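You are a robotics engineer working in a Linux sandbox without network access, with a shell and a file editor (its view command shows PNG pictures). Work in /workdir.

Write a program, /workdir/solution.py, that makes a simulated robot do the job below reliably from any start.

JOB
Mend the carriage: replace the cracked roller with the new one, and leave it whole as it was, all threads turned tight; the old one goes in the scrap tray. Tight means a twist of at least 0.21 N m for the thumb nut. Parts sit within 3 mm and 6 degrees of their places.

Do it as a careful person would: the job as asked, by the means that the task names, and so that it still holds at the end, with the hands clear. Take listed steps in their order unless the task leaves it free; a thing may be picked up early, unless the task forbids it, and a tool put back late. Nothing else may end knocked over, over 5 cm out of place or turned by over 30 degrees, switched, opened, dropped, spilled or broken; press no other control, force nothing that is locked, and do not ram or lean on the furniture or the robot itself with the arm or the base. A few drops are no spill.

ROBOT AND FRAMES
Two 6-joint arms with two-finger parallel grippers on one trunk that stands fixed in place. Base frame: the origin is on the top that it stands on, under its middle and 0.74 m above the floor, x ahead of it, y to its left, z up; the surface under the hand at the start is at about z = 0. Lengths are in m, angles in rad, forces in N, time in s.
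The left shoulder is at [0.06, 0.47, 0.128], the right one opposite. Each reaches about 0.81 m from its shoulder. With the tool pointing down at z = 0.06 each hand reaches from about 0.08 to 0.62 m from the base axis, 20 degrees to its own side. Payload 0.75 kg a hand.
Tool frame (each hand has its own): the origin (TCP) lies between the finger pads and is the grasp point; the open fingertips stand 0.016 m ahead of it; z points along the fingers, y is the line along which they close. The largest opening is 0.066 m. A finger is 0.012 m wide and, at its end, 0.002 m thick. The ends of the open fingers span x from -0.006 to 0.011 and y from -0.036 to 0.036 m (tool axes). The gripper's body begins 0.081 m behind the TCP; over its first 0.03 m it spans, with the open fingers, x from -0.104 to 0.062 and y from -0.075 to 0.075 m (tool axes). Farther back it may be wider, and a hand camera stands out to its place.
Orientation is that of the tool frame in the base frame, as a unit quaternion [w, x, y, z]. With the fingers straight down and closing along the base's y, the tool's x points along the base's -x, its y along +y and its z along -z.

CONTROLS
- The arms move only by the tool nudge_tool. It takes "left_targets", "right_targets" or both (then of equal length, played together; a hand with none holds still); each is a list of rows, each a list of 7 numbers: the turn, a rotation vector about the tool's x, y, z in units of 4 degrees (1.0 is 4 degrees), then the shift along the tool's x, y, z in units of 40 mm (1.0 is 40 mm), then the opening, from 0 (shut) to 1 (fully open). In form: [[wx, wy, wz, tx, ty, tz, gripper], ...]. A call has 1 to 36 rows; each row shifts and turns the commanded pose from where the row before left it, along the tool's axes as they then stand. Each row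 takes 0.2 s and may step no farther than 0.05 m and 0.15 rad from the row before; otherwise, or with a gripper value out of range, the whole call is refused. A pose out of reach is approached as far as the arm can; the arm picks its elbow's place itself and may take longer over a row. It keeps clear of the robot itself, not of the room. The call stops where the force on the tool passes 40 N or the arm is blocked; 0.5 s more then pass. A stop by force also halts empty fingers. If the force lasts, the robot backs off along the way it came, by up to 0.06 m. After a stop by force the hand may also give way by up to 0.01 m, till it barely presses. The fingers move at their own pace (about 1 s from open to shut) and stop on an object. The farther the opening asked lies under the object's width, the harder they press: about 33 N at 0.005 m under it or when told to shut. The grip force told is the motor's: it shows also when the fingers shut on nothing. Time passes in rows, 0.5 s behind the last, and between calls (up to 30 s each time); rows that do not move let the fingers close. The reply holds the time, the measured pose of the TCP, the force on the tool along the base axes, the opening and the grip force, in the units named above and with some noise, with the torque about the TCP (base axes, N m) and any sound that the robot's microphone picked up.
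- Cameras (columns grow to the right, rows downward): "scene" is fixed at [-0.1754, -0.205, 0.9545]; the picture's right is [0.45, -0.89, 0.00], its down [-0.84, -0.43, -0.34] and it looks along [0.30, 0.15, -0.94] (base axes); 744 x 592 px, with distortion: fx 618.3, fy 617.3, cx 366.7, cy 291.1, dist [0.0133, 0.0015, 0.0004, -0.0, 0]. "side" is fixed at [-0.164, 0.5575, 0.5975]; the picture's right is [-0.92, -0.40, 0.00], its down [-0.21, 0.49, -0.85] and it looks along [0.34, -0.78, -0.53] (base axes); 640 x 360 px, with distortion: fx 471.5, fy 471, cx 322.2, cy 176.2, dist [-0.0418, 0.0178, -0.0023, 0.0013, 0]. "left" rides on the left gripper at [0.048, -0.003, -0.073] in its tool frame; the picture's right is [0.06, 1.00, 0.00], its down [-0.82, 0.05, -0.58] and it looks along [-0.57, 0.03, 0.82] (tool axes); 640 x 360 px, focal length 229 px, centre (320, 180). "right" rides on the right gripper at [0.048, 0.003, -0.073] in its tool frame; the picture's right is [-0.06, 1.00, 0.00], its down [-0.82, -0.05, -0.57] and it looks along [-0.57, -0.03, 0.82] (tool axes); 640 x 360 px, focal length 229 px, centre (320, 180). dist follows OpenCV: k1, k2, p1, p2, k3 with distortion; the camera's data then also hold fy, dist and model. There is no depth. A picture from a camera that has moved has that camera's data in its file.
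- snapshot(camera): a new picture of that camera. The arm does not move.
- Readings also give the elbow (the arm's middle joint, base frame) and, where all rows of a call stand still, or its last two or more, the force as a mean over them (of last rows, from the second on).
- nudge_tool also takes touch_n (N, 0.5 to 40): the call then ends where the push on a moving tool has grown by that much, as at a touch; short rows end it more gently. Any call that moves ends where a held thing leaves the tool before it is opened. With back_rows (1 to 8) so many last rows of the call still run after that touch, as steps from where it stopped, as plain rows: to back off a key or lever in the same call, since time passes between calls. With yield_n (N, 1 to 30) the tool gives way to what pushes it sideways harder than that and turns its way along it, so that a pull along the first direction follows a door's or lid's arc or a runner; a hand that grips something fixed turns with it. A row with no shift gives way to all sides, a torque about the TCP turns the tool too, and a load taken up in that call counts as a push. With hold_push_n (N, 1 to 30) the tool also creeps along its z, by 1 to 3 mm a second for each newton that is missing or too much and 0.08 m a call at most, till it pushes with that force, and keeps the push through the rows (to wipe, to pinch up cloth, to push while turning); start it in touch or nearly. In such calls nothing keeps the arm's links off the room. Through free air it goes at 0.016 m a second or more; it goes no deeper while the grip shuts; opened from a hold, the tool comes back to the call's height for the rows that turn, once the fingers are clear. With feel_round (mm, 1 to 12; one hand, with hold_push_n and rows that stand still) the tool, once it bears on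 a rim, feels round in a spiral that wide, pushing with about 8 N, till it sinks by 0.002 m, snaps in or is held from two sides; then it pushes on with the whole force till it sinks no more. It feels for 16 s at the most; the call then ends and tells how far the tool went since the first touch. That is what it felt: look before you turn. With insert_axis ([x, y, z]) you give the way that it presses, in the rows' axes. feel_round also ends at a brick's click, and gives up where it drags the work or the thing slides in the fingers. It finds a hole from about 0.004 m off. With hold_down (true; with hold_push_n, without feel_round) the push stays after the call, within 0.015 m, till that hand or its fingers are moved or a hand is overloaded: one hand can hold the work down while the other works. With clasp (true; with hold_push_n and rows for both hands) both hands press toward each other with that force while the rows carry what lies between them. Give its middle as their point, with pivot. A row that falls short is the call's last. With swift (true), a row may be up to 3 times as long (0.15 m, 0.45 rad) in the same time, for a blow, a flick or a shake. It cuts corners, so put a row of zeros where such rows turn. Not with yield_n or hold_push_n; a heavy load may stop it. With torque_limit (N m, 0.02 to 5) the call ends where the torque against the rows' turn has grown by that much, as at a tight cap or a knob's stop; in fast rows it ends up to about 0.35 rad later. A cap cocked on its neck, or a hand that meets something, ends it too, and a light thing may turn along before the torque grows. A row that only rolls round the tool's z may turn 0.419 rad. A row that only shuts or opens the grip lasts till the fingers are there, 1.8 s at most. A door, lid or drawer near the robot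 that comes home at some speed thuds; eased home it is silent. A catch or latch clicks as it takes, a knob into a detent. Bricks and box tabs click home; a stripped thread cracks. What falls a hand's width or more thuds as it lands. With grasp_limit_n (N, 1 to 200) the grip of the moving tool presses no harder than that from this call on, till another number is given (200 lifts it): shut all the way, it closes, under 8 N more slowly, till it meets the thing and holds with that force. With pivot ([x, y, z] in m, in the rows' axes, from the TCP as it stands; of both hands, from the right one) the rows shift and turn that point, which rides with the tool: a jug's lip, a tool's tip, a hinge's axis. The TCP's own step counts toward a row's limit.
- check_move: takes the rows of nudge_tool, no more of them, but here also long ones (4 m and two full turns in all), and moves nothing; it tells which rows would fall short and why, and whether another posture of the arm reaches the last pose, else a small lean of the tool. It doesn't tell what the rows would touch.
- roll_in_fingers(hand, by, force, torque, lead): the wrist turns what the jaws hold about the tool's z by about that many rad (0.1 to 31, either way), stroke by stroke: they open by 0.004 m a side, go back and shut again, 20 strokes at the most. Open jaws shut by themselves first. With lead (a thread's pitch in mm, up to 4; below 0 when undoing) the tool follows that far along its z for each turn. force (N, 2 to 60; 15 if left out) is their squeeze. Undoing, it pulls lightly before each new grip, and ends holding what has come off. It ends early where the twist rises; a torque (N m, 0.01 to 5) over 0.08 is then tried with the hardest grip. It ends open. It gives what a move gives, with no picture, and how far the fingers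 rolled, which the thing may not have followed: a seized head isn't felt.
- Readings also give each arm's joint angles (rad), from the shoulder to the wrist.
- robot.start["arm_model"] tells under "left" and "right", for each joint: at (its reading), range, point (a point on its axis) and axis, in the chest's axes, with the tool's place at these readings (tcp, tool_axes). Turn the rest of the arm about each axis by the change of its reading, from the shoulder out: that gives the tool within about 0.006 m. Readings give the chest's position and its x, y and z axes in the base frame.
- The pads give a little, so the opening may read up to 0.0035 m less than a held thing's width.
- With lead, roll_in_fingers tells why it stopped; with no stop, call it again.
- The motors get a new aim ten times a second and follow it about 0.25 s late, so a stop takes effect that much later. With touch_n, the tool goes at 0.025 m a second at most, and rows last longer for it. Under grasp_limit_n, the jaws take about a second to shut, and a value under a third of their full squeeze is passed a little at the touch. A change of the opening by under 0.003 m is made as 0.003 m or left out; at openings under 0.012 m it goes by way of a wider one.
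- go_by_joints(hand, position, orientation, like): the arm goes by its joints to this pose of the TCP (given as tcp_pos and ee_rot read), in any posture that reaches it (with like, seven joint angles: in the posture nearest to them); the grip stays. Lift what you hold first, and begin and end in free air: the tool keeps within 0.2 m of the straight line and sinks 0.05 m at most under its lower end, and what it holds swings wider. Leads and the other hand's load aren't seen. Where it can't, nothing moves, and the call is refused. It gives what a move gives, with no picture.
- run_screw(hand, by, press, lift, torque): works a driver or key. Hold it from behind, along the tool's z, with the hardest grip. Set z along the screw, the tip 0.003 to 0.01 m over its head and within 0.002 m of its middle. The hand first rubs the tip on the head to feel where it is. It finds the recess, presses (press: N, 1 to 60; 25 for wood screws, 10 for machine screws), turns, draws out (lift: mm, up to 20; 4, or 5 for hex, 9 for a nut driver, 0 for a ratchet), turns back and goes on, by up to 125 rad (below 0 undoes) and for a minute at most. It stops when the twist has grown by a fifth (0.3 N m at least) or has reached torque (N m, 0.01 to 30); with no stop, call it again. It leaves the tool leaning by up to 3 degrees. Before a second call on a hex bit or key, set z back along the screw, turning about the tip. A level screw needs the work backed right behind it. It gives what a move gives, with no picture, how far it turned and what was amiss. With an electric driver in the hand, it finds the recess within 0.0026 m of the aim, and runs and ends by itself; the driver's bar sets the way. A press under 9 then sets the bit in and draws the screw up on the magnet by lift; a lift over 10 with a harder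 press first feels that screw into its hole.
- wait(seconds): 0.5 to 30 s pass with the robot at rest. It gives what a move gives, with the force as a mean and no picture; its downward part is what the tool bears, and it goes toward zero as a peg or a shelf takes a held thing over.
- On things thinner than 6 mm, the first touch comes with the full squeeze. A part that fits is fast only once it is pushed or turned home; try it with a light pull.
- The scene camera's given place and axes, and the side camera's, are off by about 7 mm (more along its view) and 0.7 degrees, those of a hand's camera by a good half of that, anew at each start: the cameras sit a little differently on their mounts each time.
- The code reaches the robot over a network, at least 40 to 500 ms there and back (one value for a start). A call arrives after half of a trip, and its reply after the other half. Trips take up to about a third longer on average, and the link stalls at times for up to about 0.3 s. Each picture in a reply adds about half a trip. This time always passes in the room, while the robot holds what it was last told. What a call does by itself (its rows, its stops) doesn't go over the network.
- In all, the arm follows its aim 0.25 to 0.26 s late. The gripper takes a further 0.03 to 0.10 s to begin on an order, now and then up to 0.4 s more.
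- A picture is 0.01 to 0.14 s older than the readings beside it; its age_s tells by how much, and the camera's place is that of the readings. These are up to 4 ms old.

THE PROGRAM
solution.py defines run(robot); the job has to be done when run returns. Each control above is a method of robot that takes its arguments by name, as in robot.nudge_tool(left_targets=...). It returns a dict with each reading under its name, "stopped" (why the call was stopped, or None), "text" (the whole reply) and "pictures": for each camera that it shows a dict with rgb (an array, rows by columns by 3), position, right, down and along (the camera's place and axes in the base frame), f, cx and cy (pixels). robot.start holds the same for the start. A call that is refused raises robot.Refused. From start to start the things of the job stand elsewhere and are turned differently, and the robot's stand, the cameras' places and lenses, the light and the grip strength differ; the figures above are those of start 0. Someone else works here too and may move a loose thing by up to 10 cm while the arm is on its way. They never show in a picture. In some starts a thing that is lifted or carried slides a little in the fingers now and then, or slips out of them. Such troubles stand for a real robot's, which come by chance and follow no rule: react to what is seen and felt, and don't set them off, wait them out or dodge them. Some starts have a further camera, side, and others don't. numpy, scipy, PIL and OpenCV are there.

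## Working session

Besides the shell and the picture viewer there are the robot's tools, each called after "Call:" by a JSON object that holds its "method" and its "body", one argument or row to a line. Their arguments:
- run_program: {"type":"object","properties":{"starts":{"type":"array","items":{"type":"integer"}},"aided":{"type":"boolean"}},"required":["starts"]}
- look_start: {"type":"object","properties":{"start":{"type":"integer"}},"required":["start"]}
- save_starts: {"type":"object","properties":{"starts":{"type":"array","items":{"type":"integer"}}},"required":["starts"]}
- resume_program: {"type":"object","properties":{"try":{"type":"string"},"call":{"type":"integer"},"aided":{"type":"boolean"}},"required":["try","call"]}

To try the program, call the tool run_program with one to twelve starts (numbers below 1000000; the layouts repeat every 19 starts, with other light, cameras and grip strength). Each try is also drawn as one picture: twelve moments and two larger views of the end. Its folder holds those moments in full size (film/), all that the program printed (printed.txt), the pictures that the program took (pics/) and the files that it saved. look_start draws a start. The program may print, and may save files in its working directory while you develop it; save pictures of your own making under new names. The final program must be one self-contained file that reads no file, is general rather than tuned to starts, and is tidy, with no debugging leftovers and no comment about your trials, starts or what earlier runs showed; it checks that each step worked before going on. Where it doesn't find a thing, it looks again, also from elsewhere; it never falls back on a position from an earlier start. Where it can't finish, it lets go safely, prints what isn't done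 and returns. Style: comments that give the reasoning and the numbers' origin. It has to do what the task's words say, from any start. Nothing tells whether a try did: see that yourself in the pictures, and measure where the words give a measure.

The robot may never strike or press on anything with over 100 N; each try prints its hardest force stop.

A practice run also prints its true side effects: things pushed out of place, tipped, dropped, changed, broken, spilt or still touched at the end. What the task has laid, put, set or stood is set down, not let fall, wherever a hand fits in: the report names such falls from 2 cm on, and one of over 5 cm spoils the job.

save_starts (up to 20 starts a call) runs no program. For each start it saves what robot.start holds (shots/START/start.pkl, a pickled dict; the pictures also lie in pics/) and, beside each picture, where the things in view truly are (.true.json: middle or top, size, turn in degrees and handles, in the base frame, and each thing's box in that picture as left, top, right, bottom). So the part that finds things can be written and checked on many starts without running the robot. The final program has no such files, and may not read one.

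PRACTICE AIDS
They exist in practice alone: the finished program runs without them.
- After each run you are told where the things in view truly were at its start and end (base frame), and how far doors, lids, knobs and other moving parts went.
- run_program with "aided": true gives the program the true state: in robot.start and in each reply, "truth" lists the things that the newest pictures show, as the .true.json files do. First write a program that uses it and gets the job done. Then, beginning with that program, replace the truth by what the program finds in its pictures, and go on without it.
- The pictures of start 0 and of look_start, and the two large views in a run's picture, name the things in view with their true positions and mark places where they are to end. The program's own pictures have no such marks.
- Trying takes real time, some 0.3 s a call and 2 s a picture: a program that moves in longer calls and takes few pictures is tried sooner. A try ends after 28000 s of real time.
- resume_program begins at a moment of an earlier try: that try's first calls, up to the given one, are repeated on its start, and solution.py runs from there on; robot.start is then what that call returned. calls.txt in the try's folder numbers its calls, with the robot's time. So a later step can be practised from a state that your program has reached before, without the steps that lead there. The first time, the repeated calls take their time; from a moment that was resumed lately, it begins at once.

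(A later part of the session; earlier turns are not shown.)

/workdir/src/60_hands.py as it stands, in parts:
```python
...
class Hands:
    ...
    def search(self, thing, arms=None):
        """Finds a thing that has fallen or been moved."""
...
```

```bash
cd /workdir && sed -n '/^.167 366s/,$p' runs/019_start146/log.txt | grep -v "settle\|  roll " | cut -c1-200 | head -30; sed -n '/SEARCH left buffer/,/PUT_BACK right/p' runs/019_start149/log.txt | grep -v "settle\|  roll " | cut -c1-100,180-280 | head -90
```

```text
[167 366s]     grip 18.7 33.5 N [ -25.1 -361.3   36.7] tilt [ 31.9 -36.5] yaw 115.3 F [-0.8 -0.8  5.3]
the fingers did not get hold of the right thumb nut; trying again
[169 369s]    ! nudge_tool {} -> None {'heard': 'thud'}
[170 370s]    ! nudge_tool {} -> None {'heard': 'thud'}
[170 370s] SEARCH right thumb nut
[173 377s]     look right [ -36.4 -348.6  130. ] tilt [0.1 0.5] yaw 90.1 | ok 237 0.83 innov 0.06 [ 0.4  0.2 -0. ] chassis [ 0.2 -0.2] 0.10
[173 377s]     spot right thumb nut None 0.00 
[173 377s]       locate right thumb nut False [ -36.  -347.3   13.6] tilt [ 24.6 -51.8] yaw -64.6 T 0 shares [] true [ 0. 70. 57.] tilt 0 yaw 0.0
[176 382s]     spot right thumb nut None 0.11 true [ 0. 70. 57.] tilt 0 yaw 0.0
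[179 389s]     look right [  0.2 -30.7 126. ] tilt [0. 1.] yaw 90.1 | ok 208 0.93 innov 0.04 [-0.8 -0.2  0.2] chassis [-0.1 -0.1] 0.12
[179 389s]     spot right thumb nut None 0.00 
[179 389s]       locate right thumb nut False [ -36.  -347.3   13.6] tilt [ 24.6 -51.8] yaw -64.6 T 0 shares [0.08 0.07 0.05 0.27] true [ 0. 70. 57.] tilt 0 yaw 0.0
[182 396s]     look right [ -79.9 -120.4  130.3] tilt [-0.  0.] yaw -14.9 | ok 195 0.95 innov 0.10 [0.4 0.3 0.1] chassis [-0.3 -0. ] 0.19
[182 396s]     spot right thumb nut None 0.02 
[182 396s]       locate right thumb nut False [ -36.  -347.3   13.6] tilt [ 24.6 -51.8] yaw -64.6 T 0 shares [0. 0. 0. 0.] true [ 0. 70. 57.] tilt 0 yaw 0.0
[185 403s]     look right [  80.1 -150.2  129.1] tilt [-0.2 -0.2] yaw 90.4 | ok 167 0.92 innov 0.08 [-0.1  0.1 -0.1] chassis [-0.1  0. ] 0.17
[185 403s]     spot right thumb nut None 0.04 
[185 403s]       locate right thumb nut False [ -36.  -347.3   13.6] tilt [ 24.6 -51.8] yaw -64.6 T 0 shares [0. 0. 0. 0.] true [ 0. 70. 57.] tilt 0 yaw 0.0
[188 407s]     look right [  -0.1 -281.8  127.7] tilt [0.3 0.5] yaw 89.8 | ok 254 0.86 innov 0.09 [ 0.6  0.1 -0.2] chassis [ 0. -0.] 0.10
[188 407s]     spot right thumb nut None 0.00 
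[188 407s]       locate right thumb nut False [ -36.  -347.3   13.6] tilt [ 24.6 -51.8] yaw -64.6 T 0 shares [0.28 0.29 0.19 0.28] true [ 0. 70. 57.] tilt 0 yaw 0.0
[191 412s]     look right [ -99.3 -259.4  131.8] tilt [-0.3 -0.3] yaw 90.1 | ok 146 0.84 innov 0.04 [0.1 0.1 0. ] chassis [ 0.2 -0.1] 0.00
[191 412s]     spot right thumb nut None 0.01 
[191 412s]       locate right thumb nut False [ -36.  -347.3   13.6] tilt [ 24.6 -51.8] yaw -64.6 T 0 shares [0. 0. 0. 0.] true [ 0. 70. 57.] tilt 0 yaw 0.0
[194 417s]     look right [ 151.2 -300.5  131. ] tilt [-0.7 -0.2] yaw 90.0 | ok 152 0.90 innov 0.09 [ 0.  -0.1  0. ] chassis [0.1 0. ] 0.07
[194 417s]     spot right thumb nut None 0.00 
[194 417s]       locate right thumb nut False [ -36.  -347.3   13.6] tilt [ 24.6 -51.8] yaw -64.6 T 0 shares [] true [ 0. 70. 57.] tilt 0 yaw 0.0
[199 428s]     look left [ -0.5  29.8 130.5] tilt [0.2 0. ] yaw -90.3 | ok 224 0.91 innov 0.18 [-0.5  0.1 -0. ] chassis [-0.2 -0.3] 0.16
[199 428s]     spot right thumb nut None 0.00 
[199 428s]       locate right thumb nut False [ -36.  -347.3   13.6] tilt [ 24.6 -51.8] yaw -64.6 T 0 shares [0.3  0.32 0.26 0.31] true [ 0. 70. 57.] tilt 0 yaw 0.0
[353 638s] SEARCH left buffer
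[356 640s]     look left [-16.5  87.8 128.2] tilt [-0.1 -0.2] yaw -89.7 | ok 234 0.90 innov 0.05 [ 0
[356 640s]     spot left buffer None 0.27 
[356 640s]       locate left buffer False [-17.3  87.2  73.6] tilt [ 0.3 -0.4] yaw 11.9 T 0 shares [0
[359 646s]     spot left buffer None 0.21 true [ 66. 276.  11.] tilt 90 yaw 152.0
[362 653s]     look left [  0.1  30.  130.8] tilt [-0.2 -0.1] yaw -90.3 | ok 218 0.90 innov 0.07 [-0
[362 653s]     spot left buffer None 0.27 
[362 653s]       locate left buffer False [-17.3  87.2  73.6] tilt [ 0.3 -0.4] yaw 11.9 T 0 shares [0
[365 657s]     look left [-80.3 121.3 127.4] tilt [-0.1 -0.6] yaw -89.9 | ok 198 0.92 innov 0.04 [ 0
[365 657s]     spot left buffer [-16.9 -50.9   0. ] tilt [0. 0.] yaw -0.0 0.57 
[365 657s]     spot left buffer [-34.9 -44.9   0. ] tilt [0. 0.] yaw -0.0 0.41 
[365 657s]     spot left buffer [-16.9  35.1   0. ] tilt [0. 0.] yaw -0.0 0.36 
[365 657s]       locate left buffer False [-17.3  87.2  73.6] tilt [ 0.3 -0.4] yaw 11.9 T 0 shares [] true [ 66. 276.  11.] tilt 90 yaw 152.0
[368 664s]     look left [ 82.3 150.2 129.9] tilt [ 0.1 -0. ] yaw -90.0 | ok 180 0.95 innov 0.09 [0.
[368 664s]     spot left buffer [ 19.1 -50.9   0. ] tilt [0. 0.] yaw -0.0 0.58 
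[368 664s]       locate left buffer True [42.6 19.4 42.6] tilt [-54.8 -12. ] yaw -167.1 T 78 shares  ] true [ 66. 276.  11.] tilt 90 yaw 152.0
[368 664s]     best grip left [30.9 17.3 54.9] tilt [-23.6  -3.1] yaw -167.1 3.7
[368 664s]     best grip right [30.9 17.3 54.9] tilt [-23.6  -3.1] yaw -167.1 3.7
[368 664s]     best grip left [30.9 17.3 54.9] tilt [-23.6  -3.1] yaw -167.1 3.7
[368 664s]     best grip right [30.9 17.3 54.9] tilt [-23.6  -3.1] yaw -167.1 3.7
[368 664s] TAKE left left buffer
[368 664s]     best grip left [30.9 17.3 54.9] tilt [-23.6  -3.1] yaw -167.1 3.7
[371 674s]     look left [13.7 12.3 94.1] tilt [-23.6  -2.6] yaw -167.6 | ok 155 0.91 innov 0.14 [ 1
[371 674s]     spot left buffer [-33.   43.1   0. ] tilt [0. 0.] yaw -0.0 0.33 
[371 674s]     spot left buffer None 0.16 
[371 674s]       locate left buffer False [42.6 19.4 42.6] tilt [-54.8 -12. ] yaw -167.1 T 0 shares  ] true [ 66. 276.  11.] tilt 90 yaw 152.0
the left buffer is not where it was; trying again
[373 678s] SEARCH left buffer
[376 684s]     look left [ 42.4  19.1 129.4] tilt [0.2 0.1] yaw -90.3 | ok 165 0.86 innov 0.11 [-0.1
[376 684s]     spot left buffer [-162.3  -31.5    0. ] tilt [0. 0.] yaw -0.0 0.32 
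[376 684s]     spot left buffer None 0.30 
[376 684s]       locate left buffer False [42.6 19.4 42.6] tilt [-54.8 -12. ] yaw -167.1 T 0 shares 2] true [ 66. 276.  11.] tilt 90 yaw 152.0
[379 691s]     spot left buffer None 0.21 true [ 66. 276.  11.] tilt 90 yaw 152.0
[382 698s]     look left [ -1.5  29.4 130.9] tilt [-0.2  0.1] yaw -90.2 | ok 229 0.90 innov 0.04 [-0
[382 698s]     spot left buffer None 0.29 
[382 698s]       locate left buffer False [42.6 19.4 42.6] tilt [-54.8 -12. ] yaw -167.1 T 0 shares .0
[385 702s]     look left [-79.1 121.  128.3] tilt [ 0.1 -0.3] yaw -90.1 | ok 202 0.92 innov 0.02 [ 0
[385 702s]     spot left buffer [-16.9 -52.9   0. ] tilt [0. 0.] yaw -0.0 0.55 
[385 702s]     spot left buffer [-30.9 -38.9   0. ] tilt [0. 0.] yaw -0.0 0.41 
[385 702s]       locate left buffer True [-43.2  18.1  48. ] tilt [53.5 -5.1] yaw -5.9 T 70 shares [] true [ 66. 276.  11.] tilt 90 yaw 152.0
[385 702s]     best grip left [-33.4  17.4  62. ] tilt [15.6 -0.3] yaw -5.9 8.5
[385 702s]     best grip right [-33.5  14.9  61.8] tilt [ 14.9 -12.4] yaw -0.6 2.5
[385 702s]     best grip left [-33.4  17.4  62. ] tilt [15.6 -0.3] yaw -5.9 8.5
[385 702s]     best grip right [-33.5  14.9  61.8] tilt [ 14.9 -12.4] yaw -0.6 2.5
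[385 702s] TAKE left left buffer
[385 702s]     best grip left [-33.4  17.4  62. ] tilt [15.6 -0.3] yaw -5.9 8.5
[388 713s]     look left [-23.8  16.7 100.6] tilt [15.8 -0.5] yaw -6.1 | ok 139 0.86 innov 0.08 [ 0.
[388 713s]     spot left buffer None 0.28 
[388 713s]       locate left buffer False [-43.2  18.1  48. ] tilt [53.5 -5.1] yaw -5.9 T 0 shares [0 yaw 152.0
the left buffer is not where it was; trying again
[390 716s] SEARCH left buffer
[393 723s]     look left [-44.3  17.5 128.5] tilt [ 0.2 -0.4] yaw -90.2 | ok 150 0.80 innov 0.11 [-0
[393 723s]     spot left buffer [-26.1 -26.8   0. ] tilt [0. 0.] yaw -0.0 0.32 
[393 723s]     spot left buffer None 0.29 
[393 723s]       locate left buffer False [-43.2  18.1  48. ] tilt [53.5 -5.1] yaw -5.9 T 0 shares [] true [ 66. 276.  11.] tilt 90 yaw 152.0
[396 730s]     spot left buffer None 0.22 true [ 66. 276.  11.] tilt 90 yaw 152.0
[399 736s]     look left [ -0.7  28.8 131. ] tilt [0.3 0.1] yaw -90.1 | ok 227 0.90 innov 0.04 [-0.1
[399 736s]     spot left buffer None 0.29 
[399 736s]       locate left buffer False [-43.2  18.1  48. ] tilt [53.5 -5.1] yaw -5.9 T 0 shares [0
[402 740s]     look left [-80.2 120.6 126.6] tilt [-0.2 -0.7] yaw -90.0 | ok 202 0.93 innov 0.06 [ 0
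[402 740s]     spot left buffer [-16.9 -52.9   0. ] tilt [0. 0.] yaw -0.0 0.57 
[402 740s]     spot left buffer [-30.9 -38.9   0. ] tilt [0. 0.] yaw -0.0 0.42 
[402 740s]       locate left buffer True [-43.1  17.4  46.8] tilt [53.4 -5.3] yaw -5.6 T 69 shares [] true [ 66. 276.  11.] tilt 90 yaw 152.0
[402 740s]     best grip left [-33.4  16.4  60.9] tilt [15.1 -1.7] yaw -5.6 6.9
[402 740s]     best grip right [-33.4  16.4  60.9] tilt [15.1 -1.7] yaw -5.6 6.9
[402 740s]     best grip left [-33.4  16.4  60.9] tilt [15.1 -1.7] yaw -5.6 6.9
[402 740s]     best grip right [-33.4  16.4  60.9] tilt [15.1 -1.7] yaw -5.6 6.9
[402 740s] TAKE left left buffer
[402 740s]     best grip left [-33.4  16.4  60.9] tilt [15.1 -1.7] yaw -5.6 6.9
[405 750s]     look left [-23.   13.5  99.7] tilt [15.2 -1.7] yaw -5.7 | ok 151 0.90 innov 0.06 [-0.
[405 750s]     spot left buffer [-23.4 -40.2   0. ] tilt [0. 0.] yaw -0.0 0.34 
[405 750s]     spot left buffer [-7.4 25.8  0. ] tilt [0. 0.] yaw -0.0 0.30 
[405 750s]     spot left buffer None 0.25 
[405 750s]       locate left buffer False [-43.1  17.4  46.8] tilt [53.4 -5.3] yaw -5.6 T 0 shares [] true [ 66. 276.  11.] tilt 90 yaw 152.0
the left buffer is not where it was; trying again
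[407 754s] SEARCH left buffer
[410 760s]     look left [-43.2  17.5 128. ] tilt [-0.1 -0.4] yaw -90.1 | ok 152 0.80 innov 0.13 [-0
[410 760s]     spot left buffer None 0.30 
[410 760s]       locate left buffer False [-43.1  17.4  46.8] tilt [53.4 -5.3] yaw -5.6 T 0 shares [0
[413 766s]     spot left buffer None 0.22 true [ 66. 276.  11.] tilt 90 yaw 152.0
[416 773s]     look left [ -0.1  28.7 130.8] tilt [-0.3  0.3] yaw -90.3 | ok 217 0.89 innov 0.03 [-0
[416 773s]     spot left buffer None 0.28 
[416 773s]       locate left buffer False [-43.1  17.4  46.8] tilt [53.4 -5.3] yaw -5.6 T 0 shares [0
[419 777s]     look left [-80.4 120.3 127.5] tilt [ 0.  -0.6] yaw -90.0 | ok 197 0.91 innov 0.02 [ 0
[419 777s]     spot left buffer [-16.9 -52.9   0. ] tilt [0. 0.] yaw -0.0 0.57 
[419 777s]     spot left buffer [-32.9 -40.9   0. ] tilt [0. 0.] yaw -0.0 0.41 
[419 777s]       locate left buffer True [-44.1  20.3  50.5] tilt [53.5 -4.7] yaw -4.4 T 70 shares [] true [ 66. 276.  11.] tilt 90 yaw 152.0
[419 777s]     best grip left [-34.4  19.1  64.5] tilt [15.2 -2.8] yaw -4.4 9.6
[419 777s]     best grip right [-34.4  19.1  64.5] tilt [15.2 -2.8] yaw -4.4 9.6
[419 777s]     best grip left [-34.4  19.1  64.5] tilt [15.2 -2.8] yaw -4.4 9.6
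```

View /workdir/runs/019_start146/film.png

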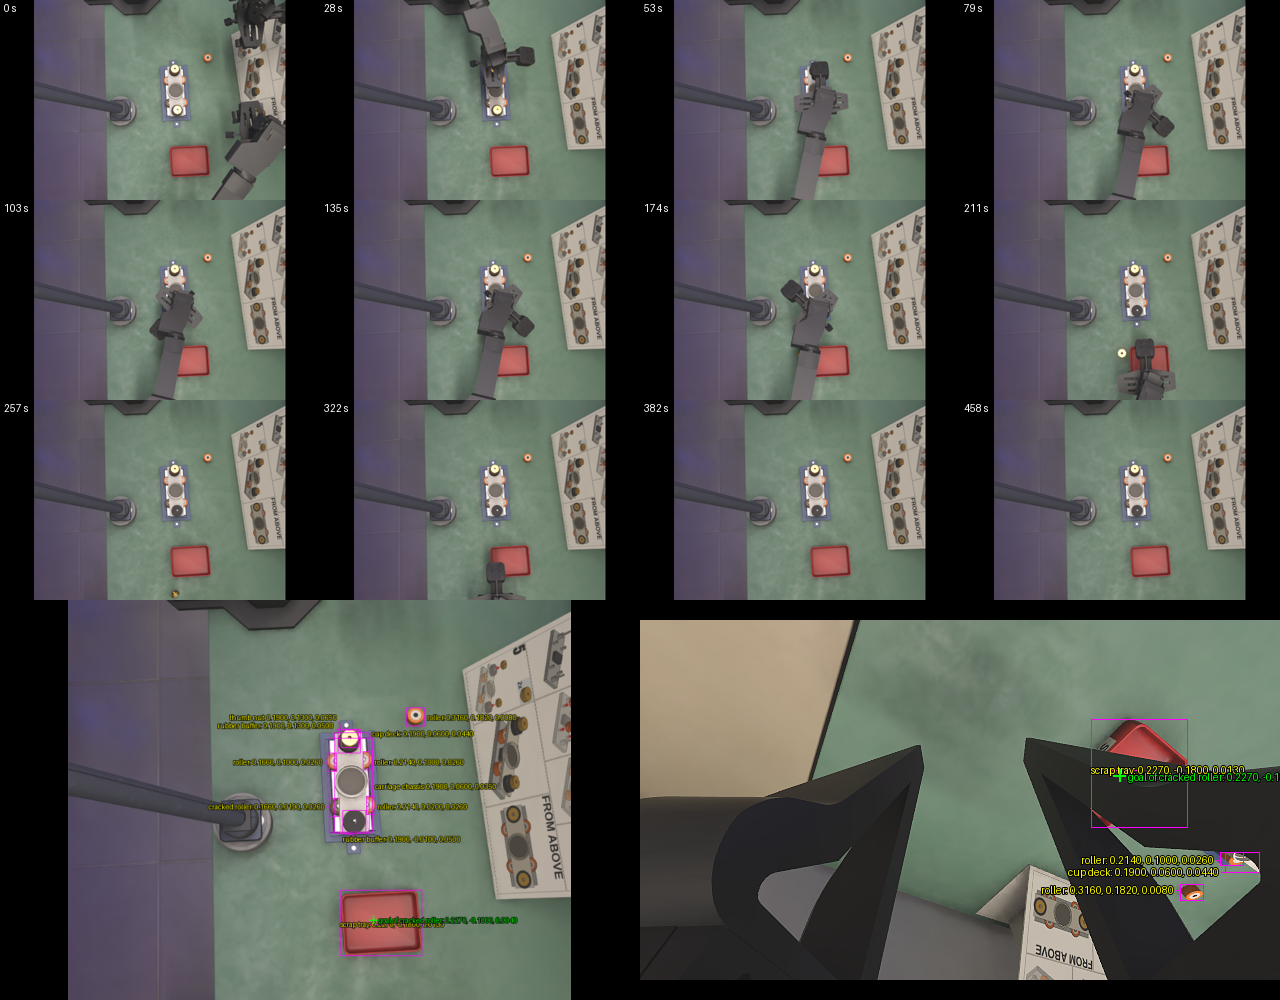

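```bash
cd /workdir && for s in 143 151; do echo == $s; grep -B14 -A1 -E "did not get hold|out of reach, app" runs/019_start$s/log.txt | grep -v "settle\|  roll " | sed -E 's/shares \[[^]]*\]//' | cut -c1-200; done; echo == 147; grep -A22 INJECTED runs/019_start147/log.txt | sed -E 's/shares \[[^]]*\]//' | cut -c1-200
```

```text
== 143
[71 141s]     grip 26.4 32.9 N [  0.2 -70.2  76.7] tilt [-0.3  0.6] yaw -46.7 F [ 0.5 -2.  -0.4]
[76 150s]     grip 26.7 32.2 N [  0.6 -70.2  78.4] tilt [-0.7  0.9] yaw -46.6 F [ 0.3 -0.6  0.4]
[81 162s]     look right [  0.7 -68.3 115. ] tilt [-0.  -0.1] yaw 90.0 | ok 202 0.91 innov 0.10 [-0.3 -0.1 -0.2] chassis [-0.   0.5] 0.12
[81 162s]       on post right thumb nut [  0.6 -70.1  69.4] tilt [ 0.3 -0.2] yaw 0.0 n 24 0.22 true [  3. -62.  60.] tilt 38 yaw 233.0
[81 162s] PUT_ASIDE right right thumb nut
[81 162s] TAKE right right thumb nut
[84 165s]     look right [  0.8 -71.6 113.4] tilt [0.2 0.4] yaw 89.8 | ok 204 0.91 innov 0.02 [-0.1 -0.1 -0. ] chassis [-0.   0.5] 0.13
[84 165s]       on post right thumb nut [  0.1 -70.1  69. ] tilt [0.2 0.1] yaw 0.0 n 26 0.25 true [  3. -62.  60.] tilt 38 yaw 233.0
[88 170s]     grip 0.0 23.5 N [  0.  -69.7  82.8] tilt [-0.4 -0.4] yaw 90.4 F [ 0.7  0.7 -0.1]
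the fingers did not get hold of the right thumb nut; trying again
[91 174s] SEARCH right thumb nut
--
[111 213s]     best grip right [-140.5 -105.6   20.2] tilt [ 23.  -24.6] yaw 132.6 0.9
[111 213s]     best grip left [-142.8 -103.    19.9] tilt [ 12.2 -12.8] yaw -47.4 0.0
[111 213s]     best grip right [-140.5 -105.6   20.2] tilt [ 23.  -24.6] yaw 132.6 0.9
[111 213s]     best grip right [-140.5 -105.6   20.2] tilt [ 23.  -24.6] yaw 132.6 0.9
[111 213s]     best grip left [-142.8 -103.    19.9] tilt [ 12.2 -12.8] yaw -47.4 0.0
[111 213s] TAKE right right thumb nut
[111 213s]     best grip right [-140.5 -105.6   20.2] tilt [ 23.  -24.6] yaw 132.6 0.9
[114 225s]     look right [-123.9 -121.8   51.4] tilt [ 23.1 -24.6] yaw 132.5 | ok 106 0.81 innov 0.35 [ 0.9 -0.1  0. ] chassis [-0.2  0.1] 0.15
[114 225s]     spot right thumb nut [-147.3 -100.     0. ] tilt [0. 0.] yaw -0.0 1.42 
[114 225s]       locate right thumb nut True [-145.  -101.5    0. ] tilt [-0.3 -0. ] yaw -4.1 T 0  true [-146. -100.    0.] tilt 0 yaw 122.0
[114 225s]     best grip right [-140.3 -107.    20.2] tilt [ 21.8 -25.5] yaw 130.9 1.1
[122 236s]     grip 26.1 33.1 N [-139.6 -106.    21.4] tilt [ 21.8 -25.8] yaw 130.4 F [ 0.7  1.2 -0.6]
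[123 237s]    ! nudge_tool {} -> None {'right hand out of reach, approached as far as the arm can': "row 1 (row 1: the arm would meet the robot's body; short by 0.006 m and 0.0 rad)"}
the right arm was stopped: right hand out of reach, approached as far as the arm can; trying again
[124 239s] SET_DOWN right [ -17.5 -185.8    0.4] tilt [0. 0.] yaw -1.0 1.8145
== 151
[187 407s]       locate left thumb nut True [57.5 26.2 13.5] tilt [ 33.9 -46.2] yaw -54.0 T 88  true [62. 21.  6.] tilt 90 yaw -52.0
[187 407s]     best grip left [63.5 21.2 26.1] tilt [5.6 6.8] yaw -54.0 0.1
[187 407s]     best grip right [69.  12.5 21.5] tilt [ 30.7 -33.4] yaw 126.0 0.4
[187 407s]     best grip left [63.5 21.2 26.1] tilt [5.6 6.8] yaw -54.0 0.1
[187 407s]     best grip right [69.  12.5 21.5] tilt [ 30.7 -33.4] yaw 126.0 0.4
[187 407s] TAKE left left thumb nut
[187 407s]     best grip left [63.5 21.2 26.1] tilt [5.6 6.8] yaw -54.0 0.1
[190 417s]     look left [68.3 26.  65.3] tilt [5.6 6.7] yaw -53.9 | ok 84 0.86 innov 0.14 [-0.3 -0.6  0.3] chassis [0.1 0.2] 0.22
[190 417s]     spot left thumb nut [66.5 17.9  0. ] tilt [0. 0.] yaw -0.0 1.36 
[190 417s]       locate left thumb nut True [57.2 27.5 13.7] tilt [ 35.7 -44.8] yaw -51.7 T 89  true [62. 21.  6.] tilt 90 yaw -52.0
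[190 417s]     best grip left [63.8 20.2 26.2] tilt [ 7.5 -4.5] yaw -51.6 0.1
[201 436s]     grip 22.1 33.4 N [58.9 16.5 28.2] tilt [ 6.2 -5.8] yaw -54.0 F [-3.6 -2.5 13.1]
the fingers did not get hold of the left thumb nut; trying again
[204 441s] SEARCH left thumb nut
== 147
[80 169s]    ! nudge_tool {} -> INJECTED DROP of right thumb nut row 5/15 {}
the right thumb nut slipped out of the fingers; trying again
[82 172s] SEARCH right thumb nut
[85 176s]     look right [  23.4 -132.8  132.6] tilt [-0.3 -0.8] yaw 89.8 | ok 189 0.83 innov 0.02 [ 0.2 -0.2  0.2] chassis [0.3 0.2] 0.16
[85 176s]     spot right thumb nut [  39.4 -121.2    0. ] tilt [0. 0.] yaw -0.0 1.51 
[85 176s]       locate right thumb nut True [  38.4 -121.8    0. ] tilt [-0. -0.] yaw -0.0 T 0  true [  39. -120.    0.] tilt 180 yaw 79.0
[85 176s]     best grip left [  35.6 -116.9   20.3] tilt [-13.   22.5] yaw -60.0 5.4
[85 176s]     best grip left [  35.6 -116.9   20.3] tilt [-13.   22.5] yaw -60.0 5.4
[85 176s] TAKE right right thumb nut
[88 184s]     look right [  38.2 -121.2   59.4] tilt [0.3 0. ] yaw 120.4 | ok 193 0.88 innov 0.26 [ 0.4 -0.4  0.4] chassis [ 0.4 -0. ] 0.19
[88 184s]     spot right thumb nut [  38.6 -119.6    0. ] tilt [0. 0.] yaw -0.0 1.47 
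[88 184s]       locate right thumb nut True [  38.7 -120.8   16. ] tilt [ 0.1 -0.1] yaw -179.6 T 180  true [  39. -120.    0.] tilt 180 yaw 79.0
[88 184s]     best grip right [  45.9 -127.9   18.1] tilt [ 33.  -32.6] yaw 135.4 5.2
[91 190s]     look right [  70.  -149.7   40.8] tilt [ 33.1 -32.6] yaw 135.4 | ok 132 0.70 innov 0.34 [ 0.7  0.2 -0. ] chassis [0.5 0. ] 0.13
[91 190s]     spot right thumb nut [  46.9 -128.6    0. ] tilt [0. 0.] yaw -0.0 1.23 
Traceback (most recent call last):
  File "solution.py", line 2103, in run
    JOB = Job(spy); main(spy); result = 'DONE'
                    ~~~~^^^^^
  File "solution.py", line 2095, in main
    JOB.mend()
    ~~~~~~~~^^
  File "solution.py", line 1878, in mend
```

```bash
cd /workdir && grep -h "on post" runs/01[589]_*/log.txt | python3 -c "
import sys,re,collections,numpy as np
D=collections.defaultdict(list)
for l in sys.stdin:
    m=re.search(r'on post (.*?) \[(.*?)\].* n (\d+) ([\d.]+) true \[(.*?)\] tilt (\d+)',l)
    if not m: continue
    k=m[1].split()[-1]; s=float(m[4]); D[k].append(s)
    if s<0.62: print(l.strip()[:170])
for k,v in D.items(): print(k,len(v),np.percentile(v,[0,1,5,50]))
"
```

```text
[81 162s]       on post right thumb nut [  0.6 -70.1  69.4] tilt [ 0.3 -0.2] yaw 0.0 n 24 0.22 true [  3. -62.  60.] tilt 38 yaw 233.0
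[84 165s]       on post right thumb nut [  0.1 -70.1  69. ] tilt [0.2 0.1] yaw 0.0 n 26 0.25 true [  3. -62.  60.] tilt 38 yaw 233.0
[251 543s]       on post deck [ 1.3  0.1 35.8] tilt [-0.1  0.1] yaw 1.1 n 57 0.52 true [-1.  0. 36.] tilt 0 yaw 0.0
nut 351 [0.22 0.74 0.79 0.92]
buffer 68 [0.76   0.7801 0.8    0.88  ]
deck 34 [0.52   0.6454 0.9    0.92  ]
roller 34 [0.83   0.8333 0.84   0.905 ]
```

```bash
cd /workdir && sed -n '/UNSCREW right/,/PUT_ASIDE/p' runs/019_start143/log.txt | cut -c1-200 | tail -32
```

```text
[29 63s]     grip 26.4 32.9 N [  0.  -71.   78.8] tilt [ 0.3 -0.6] yaw -47.5 F [-0.3 -0.6 -0.5]
[30 66s]     roll 4.80 [ -1.  -71.2  79. ] tilt [ 0.3 -0.3] yaw -132.9 F [-0.5 -0.1  0.5] T -0.05 true [  0. -70.  58.] tilt 0 yaw -87.0
[33 72s]     settle True in 1 off [ 1.1  0.9 -0.7] tilt [-0.1 -0.5]
[34 73s]     grip 26.4 32.5 N [ -0.2 -70.2  76.5] tilt [-0.  -0.1] yaw -47.2 F [-1.3 -1.7  0.5]
[35 76s]     roll 4.80 [ -0.6 -70.1  77.1] tilt [-0.  -0.1] yaw -132.6 F [-1.1 -1.6 -0.1] T -0.07 true [  0. -70.  58.] tilt 0 yaw 186.0
[37 80s]     settle True in 0 off [-0.1  1.5  1.9] tilt [-0.1 -0.4]
[38 81s]     grip 26.4 33.1 N [ -1.7 -68.6  79.7] tilt [ 0.2 -0.4] yaw -46.8 F [-1.6 -2.8 -0.7]
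[39 84s]     roll 4.80 [  0.6 -68.4  80.2] tilt [-0.1 -0.5] yaw -132.5 F [ 0.2 -0.3  0.4] T -0.05 true [  0. -70.  59.] tilt 0 yaw 98.0
[43 90s]     settle True in 2 off [-0.9  0.1  1.2] tilt [ 0.  -0.2]
[44 91s]     grip 26.7 33.2 N [ -1.1 -70.2  78.7] tilt [-0.1 -0. ] yaw -46.8 F [-0.3 -2.1  0.4]
[45 95s]     roll 4.80 [ -1.2 -70.2  79.2] tilt [-0.  0.] yaw -132.6 F [-1.4 -2.4  0.4] T -0.07 true [  0. -70.  60.] tilt 0 yaw 11.0
[48 100s]     settle True in 1 off [ 0.5 -0.7 -1.7] tilt [-0.4  0.6]
[49 101s]     grip 27.0 33.2 N [ -0.2 -70.4  75.8] tilt [-0.2  0.7] yaw -46.7 F [-1.8 -2.5  0.2]
[50 104s]     roll 4.80 [ -1.  -70.2  76.5] tilt [-0.2  0.7] yaw -132.3 F [-1.  -2.1  4. ] T -0.03 true [  0. -70.  61.] tilt 0 yaw -74.0
[53 109s]     settle True in 1 off [-1.3 -0.   0.7] tilt [-0.   0.9]
[54 110s]     grip 27.0 33.1 N [ -0.8 -69.4  78.4] tilt [-0.3  0.7] yaw -46.3 F [-1.  -1.6  0.4]
[55 114s]     roll 4.80 [ -0.3 -69.5  78.9] tilt [-0.4  0.7] yaw -132.0 F [-0.7 -1.2  0. ] T -0.06 true [  0. -70.  61.] tilt 0 yaw 201.0
[58 119s]     settle True in 1 off [0.  0.8 1.6] tilt [-0.4  0.6]
[59 120s]     grip 26.7 33.0 N [ -0.  -70.1  79.3] tilt [-0.4  1. ] yaw -46.6 F [-0.5 -3.   0. ]
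[60 123s]     roll 4.80 [ -0.7 -70.   79.7] tilt [-0.5  1. ] yaw -131.8 F [-1.4 -2.8 -0.3] T -0.07 true [  0. -70.  62.] tilt 0 yaw 117.0
[65 130s]     settle True in 3 off [ 0.7 -0.1  0.1] tilt [ 0.2 -0.3]
[66 131s]     grip 26.4 33.4 N [ -0.1 -71.5  77.5] tilt [ 0.2 -0. ] yaw -45.9 F [-0.7 -2.3 -0.2]
[67 134s]     roll 4.80 [ -1.6 -70.7  78.7] tilt [0.3 0.3] yaw -131.4 F [-1.  -3.3  1. ] T -0.04 true [  0. -70.  63.] tilt 0 yaw 32.0
[70 140s]     settle True in 1 off [-0.5 -0.5 -0.8] tilt [0.  0.7]
[71 141s]     grip 26.4 32.9 N [  0.2 -70.2  76.7] tilt [-0.3  0.6] yaw -46.7 F [ 0.5 -2.  -0.4]
[72 144s]     roll 4.80 [ -1.2 -69.9  76.8] tilt [-0.1  0.7] yaw -132.0 F [-0.1 -3.   0. ] T -0.01 true [  0. -69.  63.] tilt 1 yaw -54.0
[75 149s]     settle True in 1 off [ 0.2 -0.3  0.4] tilt [-0.6  0.7]
[76 150s]     grip 26.7 32.2 N [  0.6 -70.2  78.4] tilt [-0.7  0.9] yaw -46.6 F [ 0.3 -0.6  0.4]
[77 154s]     roll 4.80 [ -0.8 -67.5  80.5] tilt [-0.7  0.3] yaw -131.8 F [-0.6 -0.9 -0.7] T -0.06 true [  1. -66.  65.] tilt 1 yaw 221.0
[81 162s]     look right [  0.7 -68.3 115. ] tilt [-0.  -0.1] yaw 90.0 | ok 202 0.91 innov 0.10 [-0.3 -0.1 -0.2] chassis [-0.   0.5] 0.12
[81 162s]       on post right thumb nut [  0.6 -70.1  69.4] tilt [ 0.3 -0.2] yaw 0.0 n 24 0.22 true [  3. -62.  60.] tilt 38 yaw 233.0
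[81 162s] PUT_ASIDE right right thumb nut
```

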